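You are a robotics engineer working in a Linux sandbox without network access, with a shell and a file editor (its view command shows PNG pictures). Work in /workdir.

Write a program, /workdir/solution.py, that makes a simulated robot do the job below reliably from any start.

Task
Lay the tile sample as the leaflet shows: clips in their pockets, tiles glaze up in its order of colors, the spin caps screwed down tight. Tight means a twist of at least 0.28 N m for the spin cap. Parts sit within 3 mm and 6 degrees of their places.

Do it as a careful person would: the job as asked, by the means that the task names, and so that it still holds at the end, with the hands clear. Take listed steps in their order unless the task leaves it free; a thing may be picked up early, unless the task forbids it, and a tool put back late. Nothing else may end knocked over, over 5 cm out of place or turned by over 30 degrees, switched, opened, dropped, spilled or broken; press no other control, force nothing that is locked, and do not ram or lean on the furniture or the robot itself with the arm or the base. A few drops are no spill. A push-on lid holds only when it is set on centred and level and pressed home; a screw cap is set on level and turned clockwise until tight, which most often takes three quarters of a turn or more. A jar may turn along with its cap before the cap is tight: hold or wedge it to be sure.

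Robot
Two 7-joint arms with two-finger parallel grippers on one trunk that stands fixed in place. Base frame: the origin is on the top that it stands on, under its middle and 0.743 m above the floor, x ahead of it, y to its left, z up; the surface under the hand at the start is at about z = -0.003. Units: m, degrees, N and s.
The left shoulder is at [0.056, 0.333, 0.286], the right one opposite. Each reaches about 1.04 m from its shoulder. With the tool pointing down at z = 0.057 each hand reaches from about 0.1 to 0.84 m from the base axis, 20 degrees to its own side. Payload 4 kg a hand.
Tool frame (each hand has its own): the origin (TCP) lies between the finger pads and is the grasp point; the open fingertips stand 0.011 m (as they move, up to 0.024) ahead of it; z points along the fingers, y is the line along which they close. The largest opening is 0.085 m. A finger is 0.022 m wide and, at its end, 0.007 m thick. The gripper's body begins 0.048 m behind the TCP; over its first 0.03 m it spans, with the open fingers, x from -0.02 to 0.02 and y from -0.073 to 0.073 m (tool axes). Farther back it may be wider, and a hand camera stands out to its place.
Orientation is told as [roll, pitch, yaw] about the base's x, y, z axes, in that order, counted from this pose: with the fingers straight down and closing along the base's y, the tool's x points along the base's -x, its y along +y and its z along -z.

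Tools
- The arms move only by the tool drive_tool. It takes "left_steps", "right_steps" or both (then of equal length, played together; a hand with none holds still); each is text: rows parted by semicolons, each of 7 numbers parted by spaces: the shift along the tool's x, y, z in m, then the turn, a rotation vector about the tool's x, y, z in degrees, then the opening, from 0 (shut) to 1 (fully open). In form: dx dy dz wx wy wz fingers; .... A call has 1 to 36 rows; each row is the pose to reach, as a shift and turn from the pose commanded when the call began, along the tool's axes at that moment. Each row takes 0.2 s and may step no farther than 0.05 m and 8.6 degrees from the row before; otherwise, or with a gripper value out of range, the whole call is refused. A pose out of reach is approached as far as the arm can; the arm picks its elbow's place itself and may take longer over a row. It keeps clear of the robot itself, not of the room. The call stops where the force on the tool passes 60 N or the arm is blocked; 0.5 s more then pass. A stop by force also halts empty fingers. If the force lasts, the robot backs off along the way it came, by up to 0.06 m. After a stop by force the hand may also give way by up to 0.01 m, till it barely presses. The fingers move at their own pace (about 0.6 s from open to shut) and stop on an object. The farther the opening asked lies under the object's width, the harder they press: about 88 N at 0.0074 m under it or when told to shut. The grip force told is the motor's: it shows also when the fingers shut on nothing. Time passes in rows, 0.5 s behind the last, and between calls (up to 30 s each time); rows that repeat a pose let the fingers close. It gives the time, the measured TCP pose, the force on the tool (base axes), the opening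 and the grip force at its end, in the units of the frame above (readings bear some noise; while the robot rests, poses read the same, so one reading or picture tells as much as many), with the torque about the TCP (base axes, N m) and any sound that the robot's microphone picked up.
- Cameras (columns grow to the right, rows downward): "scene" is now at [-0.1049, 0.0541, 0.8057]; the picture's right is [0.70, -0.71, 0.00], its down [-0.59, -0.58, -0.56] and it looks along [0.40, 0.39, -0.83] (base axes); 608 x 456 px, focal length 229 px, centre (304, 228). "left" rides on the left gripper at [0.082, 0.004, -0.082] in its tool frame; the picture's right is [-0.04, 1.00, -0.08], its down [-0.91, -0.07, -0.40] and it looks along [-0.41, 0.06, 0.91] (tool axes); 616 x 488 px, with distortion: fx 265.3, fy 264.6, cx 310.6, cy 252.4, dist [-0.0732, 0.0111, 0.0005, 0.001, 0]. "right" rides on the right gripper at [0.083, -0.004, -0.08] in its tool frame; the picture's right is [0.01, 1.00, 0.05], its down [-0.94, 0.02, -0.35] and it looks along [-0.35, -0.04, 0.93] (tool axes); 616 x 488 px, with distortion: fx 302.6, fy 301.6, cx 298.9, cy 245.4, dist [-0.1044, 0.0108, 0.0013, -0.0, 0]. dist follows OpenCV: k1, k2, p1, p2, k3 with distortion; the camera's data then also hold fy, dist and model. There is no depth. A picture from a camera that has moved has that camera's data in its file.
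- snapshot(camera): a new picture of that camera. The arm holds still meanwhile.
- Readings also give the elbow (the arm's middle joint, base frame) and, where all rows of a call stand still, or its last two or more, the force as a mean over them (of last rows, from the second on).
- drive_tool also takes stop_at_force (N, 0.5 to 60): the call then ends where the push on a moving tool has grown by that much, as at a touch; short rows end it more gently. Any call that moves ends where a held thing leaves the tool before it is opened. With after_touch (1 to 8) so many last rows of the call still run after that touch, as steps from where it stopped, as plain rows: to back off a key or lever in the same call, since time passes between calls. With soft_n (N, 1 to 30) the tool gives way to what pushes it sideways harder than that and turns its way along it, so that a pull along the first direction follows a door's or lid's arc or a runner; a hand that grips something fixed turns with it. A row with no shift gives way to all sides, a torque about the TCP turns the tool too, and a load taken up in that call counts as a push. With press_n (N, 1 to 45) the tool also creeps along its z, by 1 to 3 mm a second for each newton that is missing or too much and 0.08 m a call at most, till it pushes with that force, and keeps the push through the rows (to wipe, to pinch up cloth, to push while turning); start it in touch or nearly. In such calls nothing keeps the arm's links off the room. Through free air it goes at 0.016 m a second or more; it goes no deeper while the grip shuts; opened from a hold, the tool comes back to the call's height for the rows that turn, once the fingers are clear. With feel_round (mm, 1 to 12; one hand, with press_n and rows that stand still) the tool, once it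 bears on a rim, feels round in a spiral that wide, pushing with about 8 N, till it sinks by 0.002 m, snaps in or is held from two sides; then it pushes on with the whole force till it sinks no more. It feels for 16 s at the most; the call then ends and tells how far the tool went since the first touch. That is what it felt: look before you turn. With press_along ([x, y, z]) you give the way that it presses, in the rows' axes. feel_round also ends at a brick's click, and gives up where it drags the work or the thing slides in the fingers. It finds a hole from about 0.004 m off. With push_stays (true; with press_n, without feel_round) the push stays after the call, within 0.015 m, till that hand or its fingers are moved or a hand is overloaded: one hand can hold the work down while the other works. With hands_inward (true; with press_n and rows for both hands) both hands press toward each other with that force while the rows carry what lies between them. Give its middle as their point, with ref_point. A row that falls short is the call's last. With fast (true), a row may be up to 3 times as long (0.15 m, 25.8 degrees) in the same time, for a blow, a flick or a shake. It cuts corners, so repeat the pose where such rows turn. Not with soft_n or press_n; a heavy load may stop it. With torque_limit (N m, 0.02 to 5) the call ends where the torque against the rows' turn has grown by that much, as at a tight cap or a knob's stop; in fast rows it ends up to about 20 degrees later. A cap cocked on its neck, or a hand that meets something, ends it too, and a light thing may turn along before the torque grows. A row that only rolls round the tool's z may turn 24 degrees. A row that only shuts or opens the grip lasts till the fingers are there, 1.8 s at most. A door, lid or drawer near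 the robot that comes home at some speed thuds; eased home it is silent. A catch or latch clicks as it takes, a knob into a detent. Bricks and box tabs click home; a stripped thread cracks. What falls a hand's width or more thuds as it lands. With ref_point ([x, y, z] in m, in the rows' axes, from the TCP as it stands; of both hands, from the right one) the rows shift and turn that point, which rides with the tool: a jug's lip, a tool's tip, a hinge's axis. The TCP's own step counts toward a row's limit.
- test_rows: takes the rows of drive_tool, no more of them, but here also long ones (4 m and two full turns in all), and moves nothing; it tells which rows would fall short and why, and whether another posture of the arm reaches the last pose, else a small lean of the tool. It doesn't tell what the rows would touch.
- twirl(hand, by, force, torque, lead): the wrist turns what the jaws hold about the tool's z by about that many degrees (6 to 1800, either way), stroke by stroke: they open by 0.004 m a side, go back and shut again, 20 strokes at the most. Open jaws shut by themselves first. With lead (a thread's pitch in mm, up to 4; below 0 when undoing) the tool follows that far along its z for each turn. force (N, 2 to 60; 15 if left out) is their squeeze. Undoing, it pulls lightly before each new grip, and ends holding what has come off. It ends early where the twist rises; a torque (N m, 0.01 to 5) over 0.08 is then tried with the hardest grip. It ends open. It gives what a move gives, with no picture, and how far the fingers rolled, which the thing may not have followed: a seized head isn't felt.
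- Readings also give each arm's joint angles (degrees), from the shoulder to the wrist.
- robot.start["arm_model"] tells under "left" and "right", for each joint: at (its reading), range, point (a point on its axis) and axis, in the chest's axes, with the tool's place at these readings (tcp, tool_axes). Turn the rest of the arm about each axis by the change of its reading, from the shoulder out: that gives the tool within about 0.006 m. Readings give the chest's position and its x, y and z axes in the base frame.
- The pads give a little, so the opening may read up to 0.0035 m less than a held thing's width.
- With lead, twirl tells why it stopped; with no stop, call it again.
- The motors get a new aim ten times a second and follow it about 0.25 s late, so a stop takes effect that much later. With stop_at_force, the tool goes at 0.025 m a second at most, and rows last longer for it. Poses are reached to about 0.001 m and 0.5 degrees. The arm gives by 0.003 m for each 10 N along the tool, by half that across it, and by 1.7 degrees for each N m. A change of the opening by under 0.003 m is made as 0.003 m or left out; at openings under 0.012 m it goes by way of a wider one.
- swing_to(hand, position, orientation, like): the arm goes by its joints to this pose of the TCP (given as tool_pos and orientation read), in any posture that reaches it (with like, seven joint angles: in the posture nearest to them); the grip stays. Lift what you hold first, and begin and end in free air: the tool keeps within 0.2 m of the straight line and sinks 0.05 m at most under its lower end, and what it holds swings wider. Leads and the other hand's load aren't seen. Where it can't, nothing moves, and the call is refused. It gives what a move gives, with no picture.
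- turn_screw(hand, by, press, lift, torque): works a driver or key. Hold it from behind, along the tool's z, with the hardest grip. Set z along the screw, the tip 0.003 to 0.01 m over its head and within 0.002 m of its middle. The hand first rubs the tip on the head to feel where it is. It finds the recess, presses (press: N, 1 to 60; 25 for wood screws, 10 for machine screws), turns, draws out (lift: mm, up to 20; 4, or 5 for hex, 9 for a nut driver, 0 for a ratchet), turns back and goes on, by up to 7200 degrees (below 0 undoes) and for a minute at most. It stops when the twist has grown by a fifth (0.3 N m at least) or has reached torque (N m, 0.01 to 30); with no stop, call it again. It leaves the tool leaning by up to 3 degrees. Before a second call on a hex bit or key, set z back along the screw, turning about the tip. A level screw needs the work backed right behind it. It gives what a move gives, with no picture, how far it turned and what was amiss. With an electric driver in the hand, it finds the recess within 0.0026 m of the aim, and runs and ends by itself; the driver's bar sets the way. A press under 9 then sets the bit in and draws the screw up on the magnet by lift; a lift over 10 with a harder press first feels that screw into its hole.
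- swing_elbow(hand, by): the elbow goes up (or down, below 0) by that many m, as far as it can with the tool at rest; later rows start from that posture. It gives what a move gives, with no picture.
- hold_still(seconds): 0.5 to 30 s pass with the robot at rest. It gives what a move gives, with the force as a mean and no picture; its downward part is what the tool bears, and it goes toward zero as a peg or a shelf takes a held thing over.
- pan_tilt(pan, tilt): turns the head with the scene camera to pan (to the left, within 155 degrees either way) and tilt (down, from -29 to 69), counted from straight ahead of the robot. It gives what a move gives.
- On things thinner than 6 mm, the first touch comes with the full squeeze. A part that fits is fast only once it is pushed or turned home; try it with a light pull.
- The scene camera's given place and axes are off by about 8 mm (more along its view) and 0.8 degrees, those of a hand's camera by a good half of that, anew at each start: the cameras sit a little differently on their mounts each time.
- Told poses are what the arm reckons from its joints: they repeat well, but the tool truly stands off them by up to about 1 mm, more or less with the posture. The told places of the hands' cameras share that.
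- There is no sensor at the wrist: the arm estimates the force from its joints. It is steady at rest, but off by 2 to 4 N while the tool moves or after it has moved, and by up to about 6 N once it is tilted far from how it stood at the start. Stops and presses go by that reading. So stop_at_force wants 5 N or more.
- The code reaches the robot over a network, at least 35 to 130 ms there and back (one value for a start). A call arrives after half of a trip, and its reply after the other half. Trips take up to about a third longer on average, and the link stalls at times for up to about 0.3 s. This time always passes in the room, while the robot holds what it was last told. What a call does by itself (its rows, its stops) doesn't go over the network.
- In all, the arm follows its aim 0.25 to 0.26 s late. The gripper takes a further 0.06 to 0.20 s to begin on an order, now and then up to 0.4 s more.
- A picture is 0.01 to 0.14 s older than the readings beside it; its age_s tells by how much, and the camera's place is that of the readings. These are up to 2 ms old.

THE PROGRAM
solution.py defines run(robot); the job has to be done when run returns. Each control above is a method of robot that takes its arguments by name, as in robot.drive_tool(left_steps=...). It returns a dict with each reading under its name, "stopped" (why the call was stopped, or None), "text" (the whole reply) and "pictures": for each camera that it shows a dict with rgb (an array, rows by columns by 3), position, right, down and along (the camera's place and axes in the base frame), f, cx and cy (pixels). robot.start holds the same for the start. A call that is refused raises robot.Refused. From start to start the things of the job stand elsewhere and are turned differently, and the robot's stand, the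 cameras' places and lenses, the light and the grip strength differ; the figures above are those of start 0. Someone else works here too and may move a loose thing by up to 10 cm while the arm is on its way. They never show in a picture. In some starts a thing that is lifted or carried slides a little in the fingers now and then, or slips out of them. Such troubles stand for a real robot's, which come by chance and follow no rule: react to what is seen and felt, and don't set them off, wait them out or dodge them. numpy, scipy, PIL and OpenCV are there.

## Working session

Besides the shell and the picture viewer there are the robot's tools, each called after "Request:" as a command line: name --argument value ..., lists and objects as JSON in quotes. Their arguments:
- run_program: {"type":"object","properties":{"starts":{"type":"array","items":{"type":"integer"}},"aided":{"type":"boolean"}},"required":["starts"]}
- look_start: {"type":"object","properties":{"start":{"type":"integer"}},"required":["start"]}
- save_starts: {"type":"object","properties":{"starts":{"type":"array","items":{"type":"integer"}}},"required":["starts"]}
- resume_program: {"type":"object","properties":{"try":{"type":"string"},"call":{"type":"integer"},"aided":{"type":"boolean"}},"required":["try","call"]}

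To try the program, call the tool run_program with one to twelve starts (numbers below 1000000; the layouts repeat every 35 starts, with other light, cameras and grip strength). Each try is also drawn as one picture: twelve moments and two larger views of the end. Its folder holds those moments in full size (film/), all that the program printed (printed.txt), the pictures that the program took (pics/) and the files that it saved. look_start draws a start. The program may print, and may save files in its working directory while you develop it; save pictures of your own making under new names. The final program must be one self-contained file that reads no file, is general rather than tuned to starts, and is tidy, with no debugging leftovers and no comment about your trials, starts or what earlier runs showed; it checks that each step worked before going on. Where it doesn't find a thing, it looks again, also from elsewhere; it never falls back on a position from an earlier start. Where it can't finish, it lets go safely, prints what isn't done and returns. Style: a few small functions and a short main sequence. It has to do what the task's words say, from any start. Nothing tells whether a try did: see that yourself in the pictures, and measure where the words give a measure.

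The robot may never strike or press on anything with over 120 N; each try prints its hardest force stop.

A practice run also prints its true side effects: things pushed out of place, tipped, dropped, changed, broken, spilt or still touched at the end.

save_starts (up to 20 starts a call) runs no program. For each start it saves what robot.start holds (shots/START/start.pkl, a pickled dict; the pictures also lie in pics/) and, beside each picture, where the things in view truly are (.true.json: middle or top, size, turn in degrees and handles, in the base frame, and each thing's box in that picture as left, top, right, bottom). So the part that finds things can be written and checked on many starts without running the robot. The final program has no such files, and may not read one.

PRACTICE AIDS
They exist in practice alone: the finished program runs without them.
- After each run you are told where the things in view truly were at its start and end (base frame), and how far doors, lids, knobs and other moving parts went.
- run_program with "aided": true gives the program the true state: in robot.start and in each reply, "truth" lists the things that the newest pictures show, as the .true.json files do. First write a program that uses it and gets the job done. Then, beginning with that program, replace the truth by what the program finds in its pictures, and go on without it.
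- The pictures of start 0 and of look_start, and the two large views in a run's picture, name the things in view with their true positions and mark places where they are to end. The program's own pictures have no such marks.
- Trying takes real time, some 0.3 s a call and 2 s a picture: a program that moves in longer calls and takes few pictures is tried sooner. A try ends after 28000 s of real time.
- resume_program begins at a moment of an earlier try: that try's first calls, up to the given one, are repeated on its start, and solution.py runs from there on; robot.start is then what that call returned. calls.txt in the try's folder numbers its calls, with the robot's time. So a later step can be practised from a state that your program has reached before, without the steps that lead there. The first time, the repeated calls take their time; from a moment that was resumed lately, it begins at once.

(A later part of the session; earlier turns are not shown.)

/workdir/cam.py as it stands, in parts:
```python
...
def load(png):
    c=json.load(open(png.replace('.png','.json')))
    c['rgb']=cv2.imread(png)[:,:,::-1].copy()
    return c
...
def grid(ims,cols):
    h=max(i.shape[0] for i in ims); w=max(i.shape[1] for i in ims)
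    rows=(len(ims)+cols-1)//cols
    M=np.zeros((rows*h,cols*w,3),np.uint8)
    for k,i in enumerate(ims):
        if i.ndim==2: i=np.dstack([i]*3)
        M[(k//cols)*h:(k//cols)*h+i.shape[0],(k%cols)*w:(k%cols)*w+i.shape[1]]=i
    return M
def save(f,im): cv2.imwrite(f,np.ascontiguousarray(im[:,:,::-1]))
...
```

View /workdir/v/a.png

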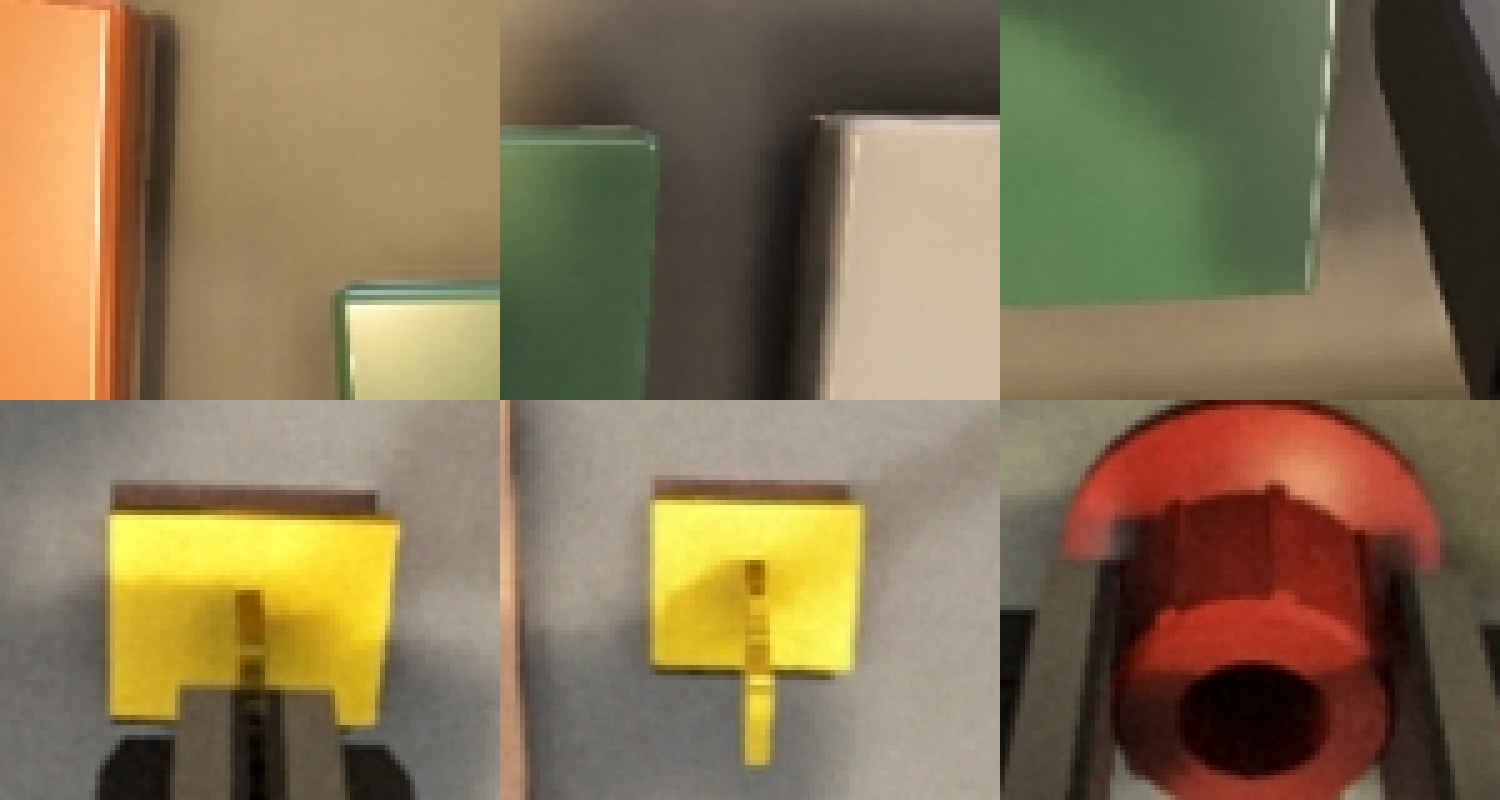

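```bash
mkdir -p /workdir/src; cd /workdir; cat > src/a_geo.py <<'E'
"""Lay the tile sample: clips into their pockets, tiles in the leaflet's order, spin caps tight.

The left hand does the work. Its camera is calibrated on the board, every part is measured by
fitting its outline to the pictures, and every step is checked by touch and by sight.
Lengths are in metres, angles in degrees; poses are 4 x 4 matrices in the base frame.
"""
import itertools

import cv2
import numpy as np
from numpy.linalg import inv, norm
from scipy import ndimage
from scipy.optimize import least_squares, linear_sum_assignment
from scipy.spatial import cKDTree
from scipy.spatial.transform import Rotation

UP = np.array([0.0, 0.0, 1.0])


class Trouble(Exception):
    """A step did not work."""


# ---------------------------------------------------------------- poses and shapes

def pose(position=(0, 0, 0), turn=(0, 0, 0)):
    """The pose made of a position and a rotation vector."""
    matrix = np.eye(4)
    matrix[:3, :3] = cv2.Rodrigues(np.radians(np.array(turn, float)))[0]
    matrix[:3, 3] = position
    return matrix


def turned(yaw):
    return pose(turn=(0, 0, yaw))


def raised(place, height):
    return pose((0, 0, height)) @ place


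def apply(place, points):
    return np.asarray(points) @ place[:3, :3].T + place[:3, 3]


def turn_of(place):
    return Rotation.from_matrix(place[:3, :3]).as_rotvec(degrees=True)


def heading(vector):
    return np.degrees(np.arctan2(vector[1], vector[0]))


def tilt_of(place):
    return np.degrees(np.arccos(np.clip(place[2, 2], -1, 1)))


def wrap(angle, period=360):
    return (angle + period / 2) % period - period / 2


def unit(vectors):
    return vectors / np.maximum(norm(vectors, axis=-1, keepdims=True), 1e-12)


class Shape:
    """Convex solids, each as planes and corners, and points along the edges. A row of `edges`
    holds a point, the edge's direction and the normals of the two faces that meet there."""

    def __init__(self, solids=(), edges=()):
        self.solids = list(solids)
        self.edges = np.reshape(edges, (-1, 4, 3)).astype(float)

    def __add__(self, other):
        return Shape(self.solids + other.solids, np.vstack([self.edges, other.edges]))

    def at(self, place):
        edges = self.edges @ place[:3, :3].T
        edges[:, 0] += place[:3, 3]
        back = inv(place)
        return Shape([(planes @ back, apply(place, corners)) for planes, corners in self.solids], edges)

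    def corners(self):
        return np.vstack([corners for _, corners in self.solids])

    def distance(self, points):
        """About how far each point lies outside the shape."""
        gaps = [(points @ planes[:, :3].T + planes[:, 3]).max(-1) for planes, _ in self.solids]
        return np.min(gaps, axis=0) if gaps else np.ones(points.shape[:-1])

    def hides(self, eye, points, margin):
        """Which points the shape, grown by the margin, hides from the eye."""
        hidden = np.zeros(len(points), bool)
        for planes, _ in self.solids:
            rate = (eye - points) @ planes[:, :3].T + 1e-12
            cut = (margin - points @ planes[:, :3].T - planes[:, 3]) / rate
            hidden |= np.where(rate < 0, cut, 0).max(1) < np.where(rate > 0, cut, 1).min(1)
        return hidden


def edge(start, end, face, other_face, spacing):
    count = max(1, int(norm(end - start) / spacing))
    return [[start + (end - start) * (k + 0.5) / count, unit(end - start), face, other_face]
            for k in range(count)]


def prism(outline, low, high, spacing=0.003):
    """An upright prism over a counter-clockwise convex outline."""
    foot = np.column_stack([outline, np.full(len(outline), low)])
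    rise = (high - low) * UP
    sides = unit(np.cross(np.roll(foot, -1, 0) - foot, UP))
    edges = []
    for a, b, side, last in zip(foot, np.roll(foot, -1, 0), sides, np.roll(sides, 1, 0)):
        edges += edge(a + rise, b + rise, UP, side, spacing) + edge(a, b, -UP, side, spacing)
        edges += edge(a, a + rise, last, side, spacing) if high - low > 2 * spacing else []
    planes = np.vstack([np.column_stack([sides, -(sides * foot).sum(1)]), [0, 0, 1, -high], [0, 0, -1, low]])
    return Shape([(planes, np.vstack([foot, foot + rise]))], edges)


def box(half_x, half_y, low, high, middle=(0, 0), spacing=0.003):
    return prism(np.array([(1, 1), (-1, 1), (-1, -1), (1, -1)]) * (half_x, half_y) + middle, low, high, spacing)


def cylinder(radius, low, high, sides=24, spacing=0.003):
    angles = np.arange(sides) * 2 * np.pi / sides
    return prism(radius * np.column_stack([np.cos(angles), np.sin(angles)]), low, high, spacing)


def rim(shape, facing=1):
    """The top edges of a prism alone: as they are (1), as those of a hole (-1), or as lines that always show (0)."""
    edges = shape.edges[shape.edges[:, 2, 2] > 0.5].copy()
    edges[:, 3] = edges[:, 3] * facing if facing else -UP
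    return Shape([], edges)


E
cat > src/c_view.py <<'E'
# ---------------------------------------------------------------- pictures and outline fitting

class View:
    """A picture with its camera. `cover` is the shape of the fingers in front of it."""

    def __init__(self, picture, mount=np.eye(4), cover=Shape()):
        self.rgb = cv2.GaussianBlur(np.asarray(picture["rgb"], np.float32), (0, 0), 0.7)
        axes = np.column_stack([picture[key] for key in ("right", "down", "along")])
        self.told = pose(picture["position"], Rotation.from_matrix(axes).as_rotvec(degrees=True))
        self.camera = self.told @ mount
        self.cover = cover
        self.focal = np.array([picture["f"], picture.get("fy", picture["f"])])
        self.centre = np.array([picture["cx"], picture["cy"]]) - 0.5
        self.lens = np.array(picture.get("dist", np.zeros(5)), float)

    @property
    def eye(self):
        return self.camera[:3, 3]

    def project(self, points):
        local = (points - self.eye) @ self.camera[:3, :3]
        x, y = np.moveaxis(local[..., :2] / np.maximum(local[..., 2:], 1e-3), -1, 0).clip(-2.5, 2.5)
        k1, k2, p1, p2, k3 = self.lens
        r = np.minimum(x * x + y * y, 3.5)
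        gain = 1 + r * (k1 + r * (k2 + r * k3)) + 2 * (p1 * y + p2 * x)
        return np.stack([x * gain + p2 * r, y * gain + p1 * r], -1) * self.focal + self.centre

    def on_level(self, pixel, height):
        """The point at that height which shows at the pixel."""
        plain = (np.array(pixel, float) - self.centre) / self.focal
        ray = self.camera[:3, :3] @ [*cv2.undistortPoints(plain[None, None], np.eye(3), self.lens).ravel(), 1]
        return self.eye + ray * (height - self.eye[2]) / min(ray[2], -0.05)

    def holds(self, pixels, border=4):
        return ((pixels >= border) & (pixels < np.array(self.rgb.shape[1::-1]) - 1 - border)).all(-1)

    def sample(self, pixels, image=None):
        """The picture's values at a two-dimensional array of pixels."""
        image = self.rgb if image is None else image
        return cv2.remap(image, pixels.astype(np.float32), None, cv2.INTER_LINEAR, borderMode=cv2.BORDER_REPLICATE)

    def silhouette(self, shape, grow=0):
        mask = np.zeros(self.rgb.shape[:2], np.uint8)
        for _, corners in shape.solids:
            cv2.fillConvexPoly(mask, cv2.convexHull(np.int32(self.project(corners) * 16)), 1, shift=4)
        return cv2.dilate(mask, np.ones((2 * grow + 1, 2 * grow + 1))) > 0


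def outline(view, shape, place, others):
    """The edge points that show against their background: in the shape's frame, as pixels, and their normals."""
    solid = shape.at(place)
    points, along, face, other_face = np.moveaxis(solid.edges, 1, 0)
    sight = unit(view.eye - points)
    keep = np.flatnonzero(((sight * face).sum(1) * (sight * other_face).sum(1) < 0) & view.holds(view.project(points)))
    keep = keep[~solid.hides(view.eye, points[keep], -1e-4) & ~view.cover.hides(view.eye, points[keep], 0.0015)
                & ~others.hides(view.eye, points[keep], 0.001)]
    pixels = view.project(points[keep])
    normals = unit(view.project(points[keep] + 1e-4 * along[keep]) - pixels)[:, ::-1] * (1, -1)
    outward = view.project(points[keep] + 1e-4 * (face + other_face)[keep]) - pixels
    return shape.edges[keep, 0], pixels, normals * np.where((outward * normals).sum(1) < 0, -1, 1)[:, None]


def match_edges(view, shape, place, others, reach):
    """For each outline point the sharpest step in colour within reach: point, pixel, normal and weight."""
    points, pixels, normals = outline(view, shape, place, others)
    if len(points) == 0:
        return points, pixels, normals, np.zeros(0)
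    offsets = np.arange(-reach - 1, reach + 1.1, 0.25)
    profile = view.sample(pixels[:, None] + offsets[:, None] * normals[:, None])
    slope = 4 * ndimage.gaussian_filter1d(profile, 2, axis=1, order=1, mode="nearest")
    sharp = norm(slope - 0.6 * slope.mean(-1, keepdims=True), axis=-1)
    peak = (sharp[:, 1:-1] > sharp[:, :-2]) & (sharp[:, 1:-1] >= sharp[:, 2:])
    best = (peak * sharp[:, 1:-1] * np.exp(-(offsets[1:-1] / reach) ** 2)).argmax(1) + 1
    before, here, after = (sharp[np.arange(len(best)), best + k] for k in (-1, 0, 1))
    found = offsets[best] + np.clip(0.125 * (after - before) / np.maximum(2 * here - before - after, 1e-6), -0.2, 0.2)
    return points, pixels + found[:, None] * normals, normals, np.clip(here / 5 - 0.4, 0, 1)


def misfit(view, matches, place):
    points, pixels, normals, weights = matches
    return ((view.project(apply(place, points)) - pixels) * normals).sum(1) * weights


def fit(views, shape, place, freedom, others=Shape(), reaches=(8, 5, 3, 2)):
    """Refine a pose until the shape's outline lies on the pictures' edges. `freedom` tells how far it is
    expected to be off along and about its own axes. Gives the pose and the share of the outline that fits."""
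    def moved(step):
        return place @ pose(*np.split(step * freedom, 2))

    def errors(step):
        return np.concatenate([misfit(view, match, moved(step)) for view, match in zip(views, matches)])

    step = np.zeros(6)
    for reach in reaches:
        matches = [match_edges(view, shape, moved(step), others, reach) for view in views]
        step = robust_solve(errors, step, reach / 4)
    weights = np.concatenate([match[3] for match in matches])
    return moved(step), ((abs(errors(step)) < 1.3 * weights) & (weights > 0.3)).sum() / max(len(weights), 12)


def robust_solve(errors, step, tolerance):
    """Least squares that ignores errors far over the tolerance and holds each unknown loosely near zero."""
    for _ in range(2):
        error = errors(step)
        slope = np.column_stack([(errors(step + 1e-3 * axis) - error) * 1e3 for axis in np.eye(len(step))])
        change = np.zeros(len(step))
        for _ in range(4):
            weighted = slope.T / (1 + ((error + slope @ change) / tolerance) ** 2)
            change = -np.linalg.solve(weighted @ slope + np.eye(len(step)), weighted @ error + step)
        step = step + change
    return step


E
cat > dbg.py <<'E'
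import numpy as np, cv2
from cam import grid, save, truth, load
import pickle
np.set_printoptions(suppress=True,precision=2,linewidth=170)
def overlay(S,view,items,zoom=4,size=110,at=None,others=None):
    px=[S.outline(view,sh,T,others or S.Shape())[1] for sh,T in items]
    c=(px[0].min(0)+px[0].max(0))/2 if at is None and len(px[0]) else np.array(at if at is not None else (308,244))
    size=np.array([size,size]) if np.isscalar(size) else np.array(size)
    o=c-size/2
    M=np.array([[zoom,0,-o[0]*zoom],[0,zoom,-o[1]*zoom]],float)
    im=cv2.warpAffine(view.rgb,M,tuple((size*zoom).astype(int)),flags=cv2.INTER_CUBIC).clip(0,255).astype(np.uint8)
    for k,p in enumerate(px):
        for u in (p-o)*zoom: cv2.circle(im,(int(round(u[0])),int(round(u[1]))),1,[(0,255,255),(255,0,255),(0,255,0)][k%3],-1)
    return im
E
cat src/a_geo.py src/c_view.py > core.py
cat > t6.py <<'E'
from dbg import *
import core as S
from core import *
def board(s,a=.1064,b=.076,w=.0158,h=.0036,p=.0537,q=.04,px=.0164,py=.0144,d=.002):
    sh=rim(box((a+w)*s,(b+w)*s,0,h*s,spacing=.008))+rim(box(a*s,b*s,0,h*s,spacing=.008),-1)
    for c in((p,q),(0,-q),(-p,q)):
        c=np.array(c)*s
        sh+=rim(box(px*s,py*s,-1,0,c,.005),-1)+rim(box(px*s,py*s,-1,-d*s,c,.005))
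    return sh
V=pickle.load(open('runs/005_start1/views.pkl','rb'))
M={}
for side,z0 in(('right',-0.011),('left',0.008)):
    W=[View(v) for v in V if v['side']==side][:13]
    sh=board(1.0207)
    fr=np.r_[[.01]*3,.1,.1,2,[.006]*3,[.6]*3]
    def un(x):
        x=x*fr
        for v in W: v.camera=v.told@pose(x[6:9]+[0,0,z0],x[9:12])
        return pose(x[:3]+[.3415,.04,.0065],x[3:6])
    def er(x):
        B=un(x); return np.concatenate([misfit(v,m,B) for v,m in zip(W,ms)])
    x=np.zeros(12)
    for r in(12,8,5,3,2,2):
        B=un(x); ms=[match_edges(v,sh,B,Shape(),r) for v in W]; x=robust_solve(er,x,r/4)
    print(side,un(x)[:3,3]*1000,x[3:6]*fr[3:6],(x*fr)[6:9]*1000,(x*fr)[9:],np.median(abs(er(x))))
    M[side]=inv(W[0].told)@W[0].camera
pickle.dump(M,open('M1.pkl','wb'))
V6=pickle.load(open('runs/006_start1/views.pkl','rb'))
d='runs/004_start1/pics/'
def clip(D): return box(D[0],D[1],0,D[2])+box(D[3],D[4],D[2],.0469)
def cap(D): return cylinder(D[0],0,D[1])+cylinder(D[2],D[1],.0265)+rim(cylinder(D[3],0,.0265),0)+rim(cylinder(D[4],0,.0265),0)
def tile(D): return box(D[0],D[1],0.001,.0095)
def dims(views,f,D,T):
    D=np.array(D)
    Ts=[fit([v],f(D),T,np.array([.002,.002,.0002,.01,.01,3]))[0] for v in views]
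    for it in range(3):
      for k in range(len(D)):
        c=[]
        ds=np.arange(-.0006,.00061,.0001)
        for dd in ds:
            E=D.copy();E[k]+=dd
            e=np.concatenate([misfit(v,match_edges(v,f(E),T,Shape(),3),T) for v,T in zip(views,Ts)])
            c.append(np.log1p((e/.5)**2).mean())
        D[k]+=ds[np.argmin(c)]
      Ts=[fit([v],f(D),T,np.array([.002,.002,.0002,.01,.01,3]))[0] for v in views]
    print(D*1000,[(T[:3,3]*1000).round(1) for T in Ts])
    return [overlay(S,v,[(f(D),T)],zoom=3 if f is not tile else 1.1,size=110 if f is not tile else 300) for v,T in zip(views,Ts)]
ims=dims([View(load(d+f+'_right.png'),M['right']) for f in('018','020','023','012')]+[View(V6[1],M['right'])],clip,[.0143,.0163,.0015,.0055,.0012],pose([.26,-.115,-.0085],[0,0,-64]))
ims+=dims([View(load(d+f+'_right.png'),M['right']) for f in('016','027','012','020')]+[View(V6[8],M['right'])],cap,[.0195,.003,.0133,.0065,.013],pose([.374,-.107,-.0085]))
ims+=dims([View(V6[i],M['left']) for i in(11,13)],tile,[.0765,.0255],pose([.384,.255,-.0085],[0,0,86]))
ims+=dims([View(V6[i],M['left']) for i in(11,13)],tile,[.0765,.0255],pose([.309,.288,-.0085],[0,0,-103]))
save('v/a.png',grid(ims,5))
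E
time python3 t6.py
```

```text
right [341.35  39.57   6.06] [ 0.12 -0.08  0.34] [ 1.61 -1.78 -1.24] [-0.98 -0.09  0.21] 0.17047251627382745
left [341.63  40.04   6.47] [ 0.23 -0.14  0.38] [ 0.15  0.07 -0.13] [-0.04 -0.08  0.02] 0.27098381436226715
[14.2 16.2  1.   6.4  1.3] [array([ 259.9, -115.2,   -8.5]), array([ 260.8, -114.8,   -8.5]), array([ 260.2, -116.2,   -8.5]), array([ 259.4, -116.1,   -8.5]), array([ 260. , -115.9,   -8.5])]
[20.5  2.4 13.   7.1 13. ] [array([ 374.1, -107.3,   -8.5]), array([ 374.4, -107.2,   -8.5]), array([ 374. , -107.2,   -8.6]), array([ 375. , -107.3,   -8.5]), array([ 374.4, -107.1,   -8.5])]
[76.5 25. ] [array([384.1, 255.2,  -8.6]), array([383.9, 255.1,  -8.6])]
[76.4 25.3] [array([308.3, 288.8,  -8.6]), array([308.4, 288.6,  -8.5])]
real	0m11.744s
user	0m11.615s
sys	0m0.228s
```

View /workdir/v/a.png

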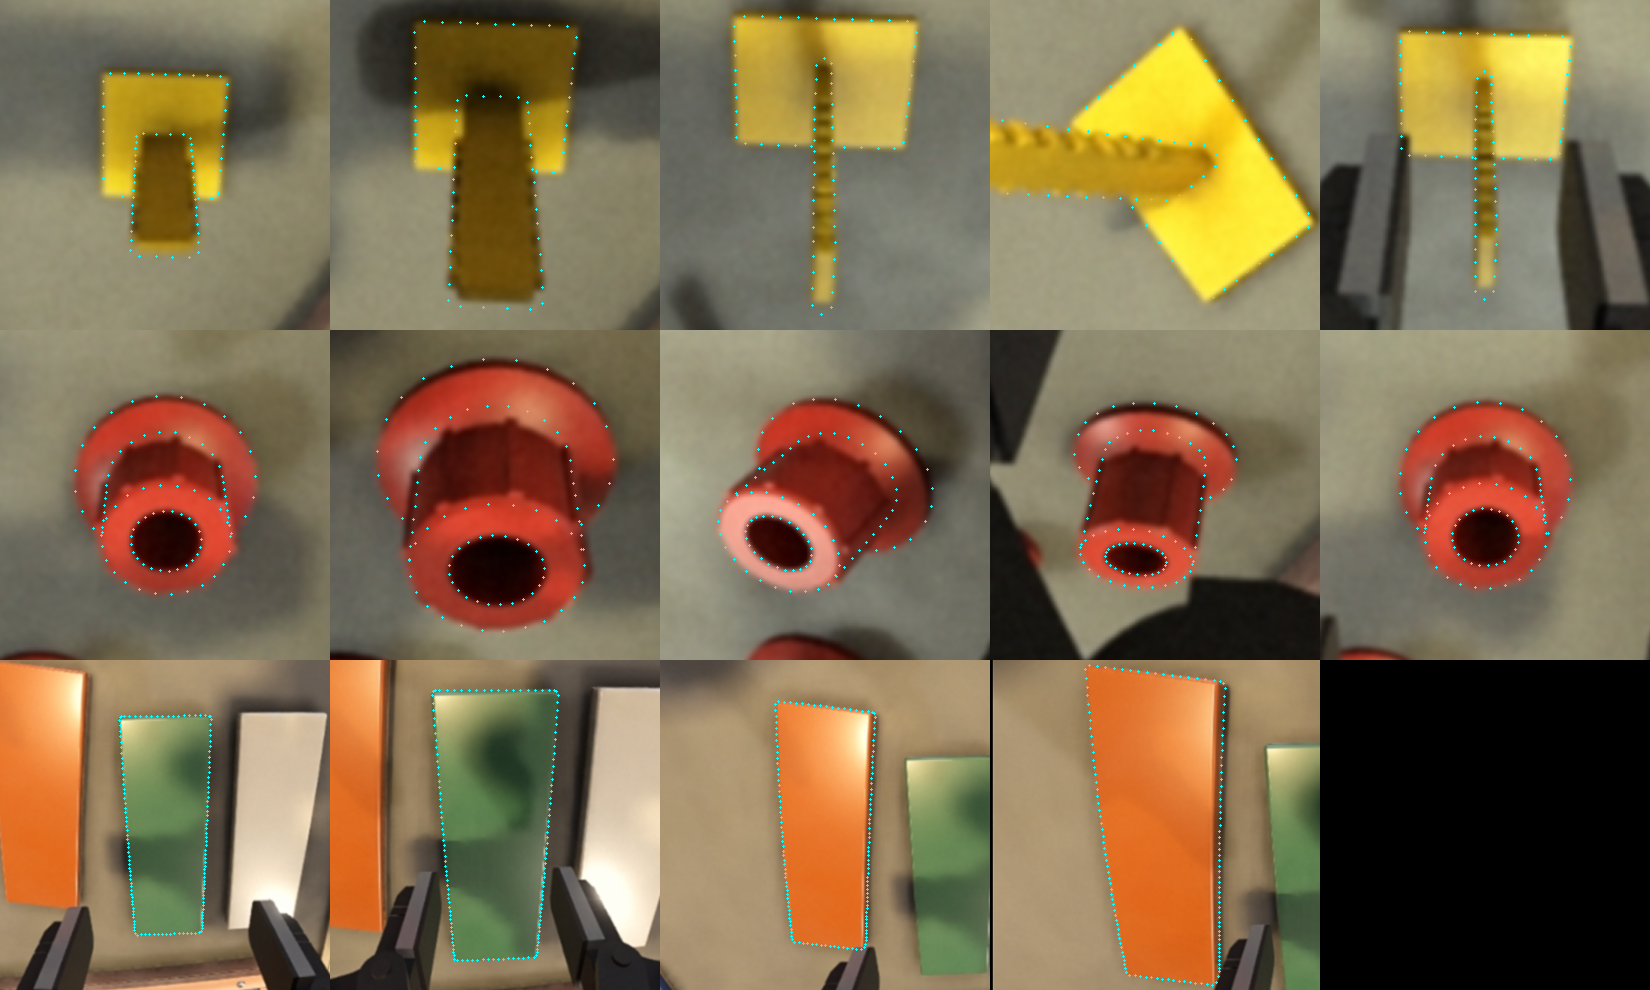

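```bash
cd /workdir; python3 -c "
import pickle;M=pickle.load(open('M1.pkl','rb'));print('MOUNT=np.array(',M['left'].round(6).tolist(),')')" > m1.py
cat > lib1.py <<'E'
import pickle
np.set_printoptions(suppress=True,precision=1,linewidth=200)
DOWN=pose(turn=(0,180,0)); SC=1.0207
BOARD=pose([.3416,.0400,.0065],[0,0,.38]); TABLE=-.0086
def board_shape(s,a=.1064,b=.076,w=.0158,h=.0036,p=.0537,q=.04,px=.0164,py=.0144,d=.002):
    sh=rim(box((a+w)*s,(b+w)*s,0,h*s,spacing=.008))+rim(box(a*s,b*s,0,h*s,spacing=.008),-1)
    for c in((p,q),(0,-q),(-p,q)):
        c=np.array(c)*s
        sh+=rim(box(px*s,py*s,-1,0,c,.005),-1)+rim(box(px*s,py*s,-1,-d*s,c,.005))
    return sh
BS=board_shape(SC)
CLIP=box(.014*SC,.016*SC,0,.0014)+box(.006*SC,.00125*SC,.0014,.0455*SC)
CAP=cylinder(.02*SC,0,.0024)+cylinder(.0128*SC,.006,.026*SC)+rim(cylinder(.007*SC,0,.026*SC),0)
TILE=box(.075*SC,.025*SC,.001,.0093)
POCK=[BOARD@pose(np.array(c)*SC,(0,0,90)) for c in((.0537,.04,-.002),(0,-.04,-.002),(-.0537,.04,-.002))]
SLOT=[BOARD@pose((k*.0537*SC,0,0),(0,0,90)) for k in(1.5,.5,-.5,-1.5)]
def tip(w): return np.interp(w,[0,.025,.05,.07,.085],[.024,.0238,.0208,.0162,.011])
def fingers(w):
    s=Shape()
    for k in(-1,1):
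        s+=box(.011,.004,tip(w)-.038,tip(w),(0,k*(w/2+.0036)),1)+box(.02,.016,-.06,tip(w)-.025,(0,k*(w/2+.017)),1)
    return s+box(.025,.07,-.08,-.04,spacing=1)
class Hand:
    def __init__(s,robot):
        s.r=robot; s.last=robot.start; s.aim=s.pose; s.w=s.g('width'); s.log=[]
        if s.g('finger_force')>10: s.w=max(0,s.w-.01)
    def g(s,k): return s.last['left_'+k]
    @property
    def pose(s):
        T=pose(s.g('tool_pos')); T[:3,:3]=Rotation.from_euler('xyz',s.g('orientation'),degrees=True).as_matrix(); return T@DOWN
    def call(s,n,**k):
        s.last=getattr(s.r,n)(**k)
        x=[l for l in s.last['text'].split('\n') if not l.startswith(('right_','left_','chest','head','clock','left joints'))]
        if x: print('   !',str(x)[:330])
        return s.last
    def drive(s,path,**k):
        B=inv(s.aim)
        t=';'.join(' '.join('%.5f'%v for v in[*(B@T)[:3,3],*turn_of(B@T),min(1,s.w/.085)]) for T in path)
        r=s.call('drive_tool',left_steps=t,**k)
        s.aim=s.pose if r['stopped'] or 'press_n' in k or 'out of reach' in r['text'] else path[-1]
        return r
    def go(s,T,step=.04,**k):
        D=inv(s.aim)@T; n=int(max(1,np.ceil(norm(D[:3,3])/step),np.ceil(norm(turn_of(D))/8)))
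        return s.drive([s.aim@pose(D[:3,3]*i/n,turn_of(D)*i/n) for i in range(1,n+1)],**k)
    def grip(s,w): s.w=w; s.drive([s.aim])
    def look(s,tag=''):
        s.call('hold_still',seconds=.5)
        p=s.r.snapshot(camera='left')['pictures']['left']; s.log.append(dict(p,tag=tag,T=s.pose,w=s.g('width')))
        pickle.dump(s.log,open('views.pkl','wb'))
        return View(p,MOUNT,fingers(s.g('width')).at(s.pose))
    def show(s,tag,ref=np.eye(4),held=np.eye(4)):
        print(tag,d6(inv(ref)@s.pose@held),'cmd',d6(inv(ref)@s.aim@held)[:3],'F',s.g('force'),'T',s.g('ft_torque'),s.g('width'),s.g('finger_force'))
def d6(T): return np.r_[T[:3,3]*1000,turn_of(T)]
def pick(h,shape,T,tipz,w,wopen):
    G=pose((0,0,tipz+tip(w)))@DOWN
    h.w=wopen
    h.go(raised(h.aim,.13-h.aim[2,3])); h.go(raised(T@G,.1)); h.go(raised(T@G,.05)); v=h.look('above')
    T,q=fit([v],shape,T,np.array([.002,.002,.0002,.01,.01,3 if shape is not CAP else .01]))
    h.go(T@G,.01); h.grip(max(0,w-.01)); h.show('grasp',T,inv(G)); P=h.pose
    h.go(raised(h.aim,.08),.01); v=h.look('held')
    A,q=fit([v],shape,h.pose@inv(G),np.array([.002,.0003,.0005,.2,1,.3]))
    held=inv(h.pose)@A; print(' held',d6(G@held),q,'kin',d6(G@inv(P)@T),h.g('joint angles'))
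    return held
E
cat > e1.py <<'E'
def run(robot):
    h=Hand(robot)
    h.call('swing_to',hand='right',position=[.2,-.62,.36],orientation=[0,0,30],like=[-65,5,0,100,0,75,-85])
    h.call('swing_to',hand='left',position=[0.36,0.25,0.25],orientation=[0,0,90],like=[15,15,0,110,0,55,75]); h.aim=h.pose
    for k,(x,y,a) in enumerate(((.171,.028,116),(.26,-.115,116),(.286,-.211,90))):
        held=pick(h,CLIP,pose([x,y,TABLE],[0,0,a]),.022,.0025,.02)
        P=POCK[k]; at=lambda x,y,z:P@pose(np.array([x,y,z])/1000)@inv(held)
        h.go(at(0,0,60)); h.go(at(0,0,6),.01); v=h.look('hover')
        B,q=fit([v],BS,BOARD,np.array([.001,.001,.001,.2,.2,.2]),CLIP.at(h.pose@held)); print(' board',d6(inv(BOARD)@B),q)
        P=B@inv(BOARD)@P
        h.go(at(3,3,6)); h.go(at(3,3,-2),.001,stop_at_force=5); h.show('touch',P,held)
        if k<2:
            for z in(1,0,-1): h.go(at(3,3,z)); h.show(' press',P,held)
            for x,y in((2,2),(1,1),(0,0),(-1,-1),(1,-1),(-1,1),(0,0)):
                h.go(at(x,y,-k)); h.show(' slide',P,held)
        else:
            h.go(at(1,-1,4)); h.drive([h.aim]*3,press_n=8,feel_round=2); h.show('feel',P,held)
        h.look('seated'); h.aim=h.pose; h.grip(.015); h.go(at(0,0,40),.01); v=h.look('after')
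        A,q=fit([v],CLIP,P,np.array([.002,.002,.001,3,3,3])); print(' after',d6(inv(P)@A),q)
    h.go(at(0,0,80))
E
cat core.py m1.py lib1.py e1.py > solution.py
```

```text
(no output)
```

Request:
run_program --starts '[1]' --aided true

```text
start 1: the program ran to its end; ended at 117 s after 91 calls; force stops 0; side effects: none; picture: runs/010_start1/film.png
truly, at the start (base frame, m): green sample tile middle [0.384, 0.255, -0.003], turned 86.0 degrees; white sample tile middle [0.452, 0.252, -0.003], turned -93.0 degrees; orange sample tile middle [0.309, 0.288, -0.003], turned -103.0 degrees; blue sample tile middle [0.063, 0.171, -0.003], turned 5.0 degrees; leveling clip middle [0.171, 0.028, 0.015], turned -64.0 degrees; leveling clip middle [0.26, -0.115, 0.015], turned -64.0 degrees; leveling clip middle [0.286, -0.211, 0.015], turned 90.0 degrees; spin cap middle [0.374, -0.107, 0.005], turned 172.0 degrees; spin cap middle [0.446, -0.138, 0.005], turned 150.0 degrees; spin cap middle [0.146, -0.188, 0.005], turned -119.0 degrees; gooseneck spout middle [0.455, -0.361, 0.099], turned -180.0 degrees; tile leaflet middle [0.61, 0.041, 0.132], turned -90.0 degrees; soap pump middle [0.352, -0.394, 0.037], turned -160.0 degrees; blue valve cartridge middle [0.29, -0.416, 0.031], turned -90.0 degrees; red valve cartridge middle [0.23, -0.417, 0.031], turned -90.0 degrees
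truly, at the end (base frame, m): green sample tile middle [0.384, 0.255, -0.003], turned 86.0 degrees; white sample tile middle [0.452, 0.252, -0.003], turned -93.0 degrees; orange sample tile middle [0.309, 0.288, -0.003], turned -103.0 degrees; blue sample tile middle [0.063, 0.171, -0.003], turned 5.0 degrees; leveling clip middle [0.396, 0.081, 0.027], turned -89.0 degrees; leveling clip middle [0.341, -0.002, 0.029], turned -90.0 degrees; leveling clip middle [0.287, 0.079, 0.027], turned 90.0 degrees; spin cap middle [0.374, -0.107, 0.005], turned 172.0 degrees; spin cap middle [0.446, -0.138, 0.005], turned 150.0 degrees; spin cap middle [0.146, -0.188, 0.005], turned -119.0 degrees; tile leaflet middle [0.61, 0.041, 0.132], turned -90.0 degrees; bonnet nut middle [0.292, -0.526, 0.0], turned -61.0 degrees; red valve cartridge middle [0.23, -0.417, 0.031], turned -90.0 degrees; blue valve cartridge middle [0.29, -0.416, 0.031], turned -90.0 degrees; soap pump middle [0.352, -0.394, 0.037], turned -160.0 degrees; gooseneck spout middle [0.455, -0.361, 0.099], turned -180.0 degrees
948051948051948
grasp [ 0.3  0.3 -0.5 -0.1  0.   0. ] cmd [-0. -0. -0.] F [0.1, 0.4, 1.9] T [-0.25, 0.04, -0.37] 0.0032 52.4
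 held [-0.   0.1  0.2 -0.   0.   0. ] 0.9411764705882353 kin [-0.3 -0.4  0.5  0.1 -0.  -0. ] [60.4, 36.2, -8.3, 93.6, 6.4, 50.6, -7.2]
 board [ 0.2 -1.1  0.5  0.1 -0.   0. ] 1.0
   ! ["stopped in row 8 (left hand): the force on the tool changed by as much as was asked; the commanded pose now lies on the row's line, as far along as the tool got"]
touch [ 2.4  2.4  0.8  0.1  0.2 -0.2] cmd [2.4 2.4 0.8] F [0.0, 0.2, 1.0] T [0.0, 0.13, -0.14] 0.0029 52.1
 press [ 3.3  3.6  1.2 -0.2 -0.2  0.1] cmd [3. 3. 1.] F [0.0, -0.3, 1.1] T [-0.11, 0.08, -0.3] 0.0029 52.3
 press [ 3.3  3.5  1.1 -0.1 -0.   0.1] cmd [3. 3. 0.] F [0.4, 0.1, 3.3] T [-0.28, 0.19, -0.39] 0.0032 52.3
 press [ 3.   3.3  1.  -0.1 -0.   0.1] cmd [ 3.  3. -1.] F [0.4, 0.4, 5.5] T [-0.27, 0.25, -0.37] 0.0032 52.8
 slide [ 2.   2.7  0.9 -0.1 -0.   0.1] cmd [ 2.  2. -1.] F [0.2, 0.5, 5.9] T [-0.26, 0.22, -0.26] 0.0032 52.4
 slide [ 0.9  1.5  0.8  0.  -0.   0.1] cmd [ 1.  1. -1.] F [0.3, 0.2, 5.8] T [-0.17, 0.2, -0.29] 0.0032 51.9
 slide [-0.6  0.   1.1 -0.1  0.1  0.1] cmd [ 0.  0. -1.] F [0.2, 0.3, 6.2] T [-0.29, 0.21, -0.3] 0.0032 53.0
 slide [-1.3 -0.7  0.7 -0.1  0.1  0.1] cmd [-1. -1. -1.] F [-0.2, 0.2, 5.3] T [-0.24, 0.16, -0.45] 0.0032 52.5
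 slide [-0.  -1.   0.9 -0.1  0.1  0.1] cmd [ 1. -1. -1.] F [0.0, -0.2, 6.0] T [-0.34, 0.05, -0.24] 0.0032 52.2
 slide [-1.7  1.2  0.9 -0.2  0.1  0.1] cmd [-1.  1. -1.] F [-0.3, 0.4, 6.5] T [-0.29, 0.18, -0.27] 0.0032 52.5
 slide [-1.1  0.4  1.1 -0.1  0.1  0.1] cmd [ 0.  0. -1.] F [-0.2, 0.1, 6.1] T [-0.25, 0.21, -0.21] 0.0032 52.9
 after [-1.5  0.7 -0.1 -0.1  4.1 -0.4] 1.0
grasp [ 2.  -0.2 -3.1 -0.1 -0.4  0.1] cmd [0. 0. 0.] F [0.4, 0.1, 1.2] T [-0.26, 0.08, -0.09] 0.0032 52.5
 held [-0.  -0.1  0.2 -0.   0.  -0. ] 0.6764705882352942 kin [-2.   0.2  3.1  0.1  0.4 -0.1] [60.2, 48.3, -14.3, 70.5, 12.2, 62.9, 14.9]
 board [ 0.7 -0.7  0.6 -0.  -0.1  0.1] 0.7777777777777778
touch [ 4.1  2.9 -2.2 -0.  -0.3  0.2] cmd [ 3.  3. -2.] F [0.7, 1.0, 4.3] T [-0.06, 0.29, -0.26] 0.0032 52.3
   ! ['the left tool went since the first touch: [0.0, -0.0002, -0.0022]', 'stopped in row 3 (left hand): it sank and bears again, or is held from two sides; the commanded pose is now the measured one']
feel [ 2.  -0.6 -4.7  1.2 -0.5  0.1] cmd [ 2.  -0.6 -4.7] F [0.0, 1.1, -0.4] T [-0.32, 0.06, -0.2] 0.0032 52.6
 after [ 0.1 -0.3 -0.2 -0.1  1.8 -0.6] 0.948051948051948
```

```bash
cd /workdir; head -22 runs/010_start1/printed.txt | cut -c1-170
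```

```text
grasp [-0.3 -0.8  0.2 -0.1 -0.1  0.3] cmd [-0. -0.  0.] F [-0.5, 1.1, 0.5] T [-0.11, 0.08, -0.29] 0.0032 52.3
 held [-0.2 -0.1  0.2 -0.  -0.1 -0. ] 0.9714285714285714 kin [ 0.3  0.8 -0.2  0.1  0.1 -0.3] [61.8, 19.9, -9.6, 124.6, 5.5, 36.0, -11.5]
 board [ 0.2 -1.2  0.3  0.1 -0.1 -0. ] 0.9903846153846154
   ! ["stopped in row 7 (left hand): the force on the tool changed by as much as was asked; the commanded pose now lies on the row's line, as far along as the tool got"]
touch [2.4 2.2 2.1 0.1 0.2 0.2] cmd [2.4 2.2 2.1] F [-0.3, 0.5, 0.5] T [-0.19, 0.09, -0.35] 0.0032 52.1
 press [ 3.   3.   2.2  0.1 -0.1 -0.1] cmd [3. 3. 1.] F [0.0, -0.4, 3.1] T [-0.07, 0.13, -0.19] 0.0029 52.2
 press [ 2.9  2.8  2.2  0.1 -0.1 -0.1] cmd [3. 3. 0.] F [-0.2, 0.4, 5.1] T [-0.08, 0.16, -0.17] 0.0032 52.3
 press [ 2.6  2.1  2.1 -0.  -0.1 -0.1] cmd [ 3.  3. -1.] F [-0.1, 0.8, 7.6] T [-0.1, 0.18, -0.12] 0.0032 52.1
 slide [ 2.4  2.   2.1  0.1 -0.1 -0.1] cmd [ 2.  2. -0.] F [-0.3, 0.5, 4.9] T [-0.07, 0.17, -0.14] 0.0032 52.3
 slide [ 0.8  0.8  2.1  0.2 -0.1 -0.1] cmd [1. 1. 0.] F [0.1, 1.4, 5.7] T [-0.09, 0.33, -0.21] 0.0032 52.0
 slide [ 0.7  0.2 -0.4  0.1 -0.1 -0.1] cmd [-0.  0.  0.] F [0.0, 0.2, 1.1] T [0.08, 0.02, 0.03] 0.0032 52.6
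 slide [-0.2 -1.  -0.2  0.1 -0.2 -0.1] cmd [-1. -1. -0.] F [-0.3, 1.2, 0.9] T [0.08, -0.04, -0.15] 0.0032 52.2
 slide [ 0.7 -0.8 -0.3  0.1 -0.1 -0.1] cmd [ 1. -1.  0.] F [-0.3, 0.5, 0.5] T [-0.02, 0.0, -0.07] 0.0032 52.2
 slide [-0.2  0.3  0.1 -0.  -0.2  0. ] cmd [-1.  1. -0.] F [2.0, 2.4, 0.5] T [-0.13, 0.45, -0.31] 0.0032 52.1
 slide [ 0.5  0.2 -0.1 -0.  -0.1 -0.1] cmd [0. 0. 0.] F [1.8, 1.8, 0.3] T [-0.24, 0.38, -0.25] 0.0032 52.7
 after [ 1.1  0.5 -0.1 -0.2  2.5 -0.2] 0.948051948051948
grasp [ 0.3  0.3 -0.5 -0.1  0.   0. ] cmd [-0. -0. -0.] F [0.1, 0.4, 1.9] T [-0.25, 0.04, -0.37] 0.0032 52.4
 held [-0.   0.1  0.2 -0.   0.   0. ] 0.9411764705882353 kin [-0.3 -0.4  0.5  0.1 -0.  -0. ] [60.4, 36.2, -8.3, 93.6, 6.4, 50.6, -7.2]
 board [ 0.2 -1.1  0.5  0.1 -0.   0. ] 1.0
   ! ["stopped in row 8 (left hand): the force on the tool changed by as much as was asked; the commanded pose now lies on the row's line, as far along as the tool got"]
touch [ 2.4  2.4  0.8  0.1  0.2 -0.2] cmd [2.4 2.4 0.8] F [0.0, 0.2, 1.0] T [0.0, 0.13, -0.14] 0.0029 52.1
 press [ 3.3  3.6  1.2 -0.2 -0.2  0.1] cmd [3. 3. 1.] F [0.0, -0.3, 1.1] T [-0.11, 0.08, -0.3] 0.0029 52.3
```

```bash
cd /workdir; cat > e1.py <<'E'
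def run(robot):
    h=Hand(robot); rng=np.random.default_rng(1)
    h.call('swing_to',hand='right',position=[.2,-.62,.36],orientation=[0,0,30],like=[-65,5,0,100,0,75,-85])
    h.call('swing_to',hand='left',position=[0.36,0.25,0.25],orientation=[0,0,90],like=[15,15,0,110,0,55,75]); h.aim=h.pose
    for k,(x,y,a) in enumerate(((.171,.028,116),(.26,-.115,116),(.286,-.211,90))):
        held=pick(h,CLIP,pose([x,y,TABLE],[0,0,a]),.018,.0025,.02)
        P=POCK[k]; at=lambda x,y,z:P@pose(np.array([x,y,z])/1000)@inv(held)
        h.go(at(0,0,60)); h.go(at(0,0,6),.01); v=h.look('hover')
        B,q=fit([v],BS,BOARD,np.array([.001,.001,.001,.2,.2,.2]),CLIP.at(h.pose@held)); print(' board',d6(inv(BOARD)@B),q)
        P=B@inv(BOARD)@P
        for i in range(6):
            o=rng.uniform(-1.5,1.5,2)*(i<5)
            h.go(at(*o,8)); h.aim=h.pose; h.go(at(*o,4.5)); t=h.last['clock']
            h.drive([h.aim]*3,press_n=8,feel_round=3); h.show(f'feel {o} {h.last["clock"]-t:.1f}s',P,held)
        h.look('seated'); h.aim=h.pose; h.grip(.015); h.go(at(0,0,40),.01); v=h.look('after')
        A,q=fit([v],CLIP,P,np.array([.002,.002,.001,3,3,3])); print(' after',d6(inv(P)@A),q)
    h.go(at(0,0,80))
E
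cat core.py m1.py lib1.py e1.py > solution.py
cat > pr.sh <<'E'
#!/bin/bash
d=$(ls -d /workdir/runs/* | tail -1); echo $d
sed -e 's/; the commanded pose.*//' -e 's/stopped in row [0-9]* (left hand)://' -e "s/the left tool went since the first touch/went/" $d/printed.txt | cut -c1-${1:-200}
E
chmod +x pr.sh
```

```text
(no output)
```

Request:
run_program --starts '[1]' --aided true

```text
start 1: the program ran to its end; ended at 377 s after 117 calls; force stops 0; side effects: none; picture: runs/011_start1/film.png
truly, at the start (base frame, m): green sample tile middle [0.384, 0.255, -0.003], turned 86.0 degrees; white sample tile middle [0.452, 0.252, -0.003], turned -93.0 degrees; orange sample tile middle [0.309, 0.288, -0.003], turned -103.0 degrees; blue sample tile middle [0.063, 0.171, -0.003], turned 5.0 degrees; leveling clip middle [0.171, 0.028, 0.015], turned -64.0 degrees; leveling clip middle [0.26, -0.115, 0.015], turned -64.0 degrees; leveling clip middle [0.286, -0.211, 0.015], turned 90.0 degrees; spin cap middle [0.374, -0.107, 0.005], turned 172.0 degrees; spin cap middle [0.446, -0.138, 0.005], turned 150.0 degrees; spin cap middle [0.146, -0.188, 0.005], turned -119.0 degrees; gooseneck spout middle [0.455, -0.361, 0.099], turned -180.0 degrees; tile leaflet middle [0.61, 0.041, 0.132], turned -90.0 degrees; soap pump middle [0.352, -0.394, 0.037], turned -160.0 degrees; blue valve cartridge middle [0.29, -0.416, 0.031], turned -90.0 degrees; red valve cartridge middle [0.23, -0.417, 0.031], turned -90.0 degrees
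truly, at the end (base frame, m): green sample tile middle [0.384, 0.255, -0.003], turned 86.0 degrees; white sample tile middle [0.452, 0.252, -0.003], turned -93.0 degrees; orange sample tile middle [0.309, 0.288, -0.003], turned -103.0 degrees; blue sample tile middle [0.063, 0.171, -0.003], turned 5.0 degrees; leveling clip middle [0.396, 0.081, 0.027], turned -91.0 degrees; leveling clip middle [0.341, -0.002, 0.027], turned -90.0 degrees; leveling clip middle [0.286, 0.08, 0.027], turned 90.0 degrees; spin cap middle [0.374, -0.107, 0.005], turned 172.0 degrees; spin cap middle [0.446, -0.138, 0.005], turned 150.0 degrees; spin cap middle [0.146, -0.188, 0.005], turned -119.0 degrees; tile leaflet middle [0.61, 0.041, 0.132], turned -90.0 degrees; bonnet nut middle [0.292, -0.526, 0.0], turned -61.0 degrees; red valve cartridge middle [0.23, -0.417, 0.031], turned -90.0 degrees; blue valve cartridge middle [0.29, -0.416, 0.031], turned -90.0 degrees; soap pump middle [0.352, -0.394, 0.037], turned -160.0 degrees; gooseneck spout middle [0.455, -0.361, 0.099], turned -180.0 degrees
0001]']
feel [ 0.8 -0.7] 17.6s [-4.1 -2.5 -2.5  0.   0.2 -0.7] cmd [-4.1 -2.5 -2.5] F [0.1, 1.5, 8.0] T [-0.34, 0.0, -0.37] 0.0032 52.2
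   ! ['the left tool went since the first touch: [-0.0015, 0.0027, -0.0024]', 'stopped in row 3 (left hand): it sank and bears again, or is held from two sides; the commanded pose is now the measured one']
feel [-0.  0.] 13.7s [ 2.1  0.5 -4.7 -0.7 -0.3  0.1] cmd [ 2.1  0.5 -4.7] F [0.8, 0.5, 1.7] T [-0.09, 0.32, -0.16] 0.0032 52.4
 after [ 0.3  1.  -0.2 -0.3  1.7 -0.3] 0.935064935064935
grasp [-0.2 -0.1  0.1  0.3 -0.1 -0.1] cmd [ 0. -0.  0.] F [0.2, 0.4, 0.6] T [-0.18, 0.24, -0.25] 0.0032 52.2
 held [-0.4  0.1  0.2  0.  -0.  -0. ] 0.9333333333333333 kin [ 0.2  0.1 -0.1 -0.3  0.1  0.1] [57.5, 49.0, -19.2, 70.5, 15.9, 63.3, 13.3]
 board [ 0.5 -1.2  0.6  0.2 -0.2  0.1] 0.7159090909090909
   ! ['the left tool went since the first touch: [0.002, -0.0004, 0.0004]']
feel [1.4 0.7] 17.4s [ 0.2 -0.5 -0.9  1.3 -0.2 -0.1] cmd [ 0.2 -0.5 -0.9] F [-7.7, 2.6, 7.3] T [-0.12, 0.2, -0.18] 0.0032 52.5
   ! ['the left tool went since the first touch: [-0.0019, 0.003, -0.0023]', 'stopped in row 3 (left hand): it sank and bears again, or is held from two sides; the commanded pose is now the measured one']
feel [ 0.1 -0.7] 11.0s [ 1.9  0.8 -1.1 -0.2  1.3  0.1] cmd [ 1.9  0.8 -1.1] F [-0.4, 0.0, 0.8] T [-0.03, 0.18, -0.16] 0.0032 53.1
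   ! ['the left tool went since the first touch: [-0.0003, 0.0013, -0.0024]', 'stopped in row 3 (left hand): it sank and bears again, or is held from two sides; the commanded pose is now the measured one']
feel [-1.   1.4] 10.7s [ 0.4  0.9 -1.2 -0.3 -0.7  0.2] cmd [ 0.4  0.9 -1.2] F [0.9, 0.5, 1.6] T [-0.04, 0.2, -0.08] 0.0032 52.4
   ! ['the left tool went since the first touch: [-0.0024, 0.0022, -0.0023]', 'stopped in row 3 (left hand): it sank and bears again, or is held from two sides; the commanded pose is now the measured one']
feel [ 0.  -1.2] 10.3s [ 1.6  0.8 -1.1  0.1  1.3  0.1] cmd [ 1.6  0.8 -1.1] F [1.0, 0.5, 0.8] T [-0.27, 0.21, -0.18] 0.0032 52.4
   ! ['the left tool went since the first touch: [-0.0012, 0.0011, 0.0]']
feel [0.4 0.8] 17.6s [ 1.3  0.8 -1.5 -0.2  0.3  0.9] cmd [ 1.3  0.8 -1.5] F [4.8, 1.8, 10.7] T [-0.27, 0.19, -0.32] 0.0032 52.2
   ! ['the left tool went since the first touch: [-0.0015, 0.0027, 0.0002]']
feel [0. 0.] 17.5s [ 1.4  0.7 -1.1 -0.   1.9  0.6] cmd [ 1.4  0.7 -1.1] F [4.4, -7.7, 7.8] T [-0.46, 0.24, -0.41] 0.0032 52.5
 after [ 1.4  1.  -0.1  0.2  2.3  0.2] 0.9230769230769231
```

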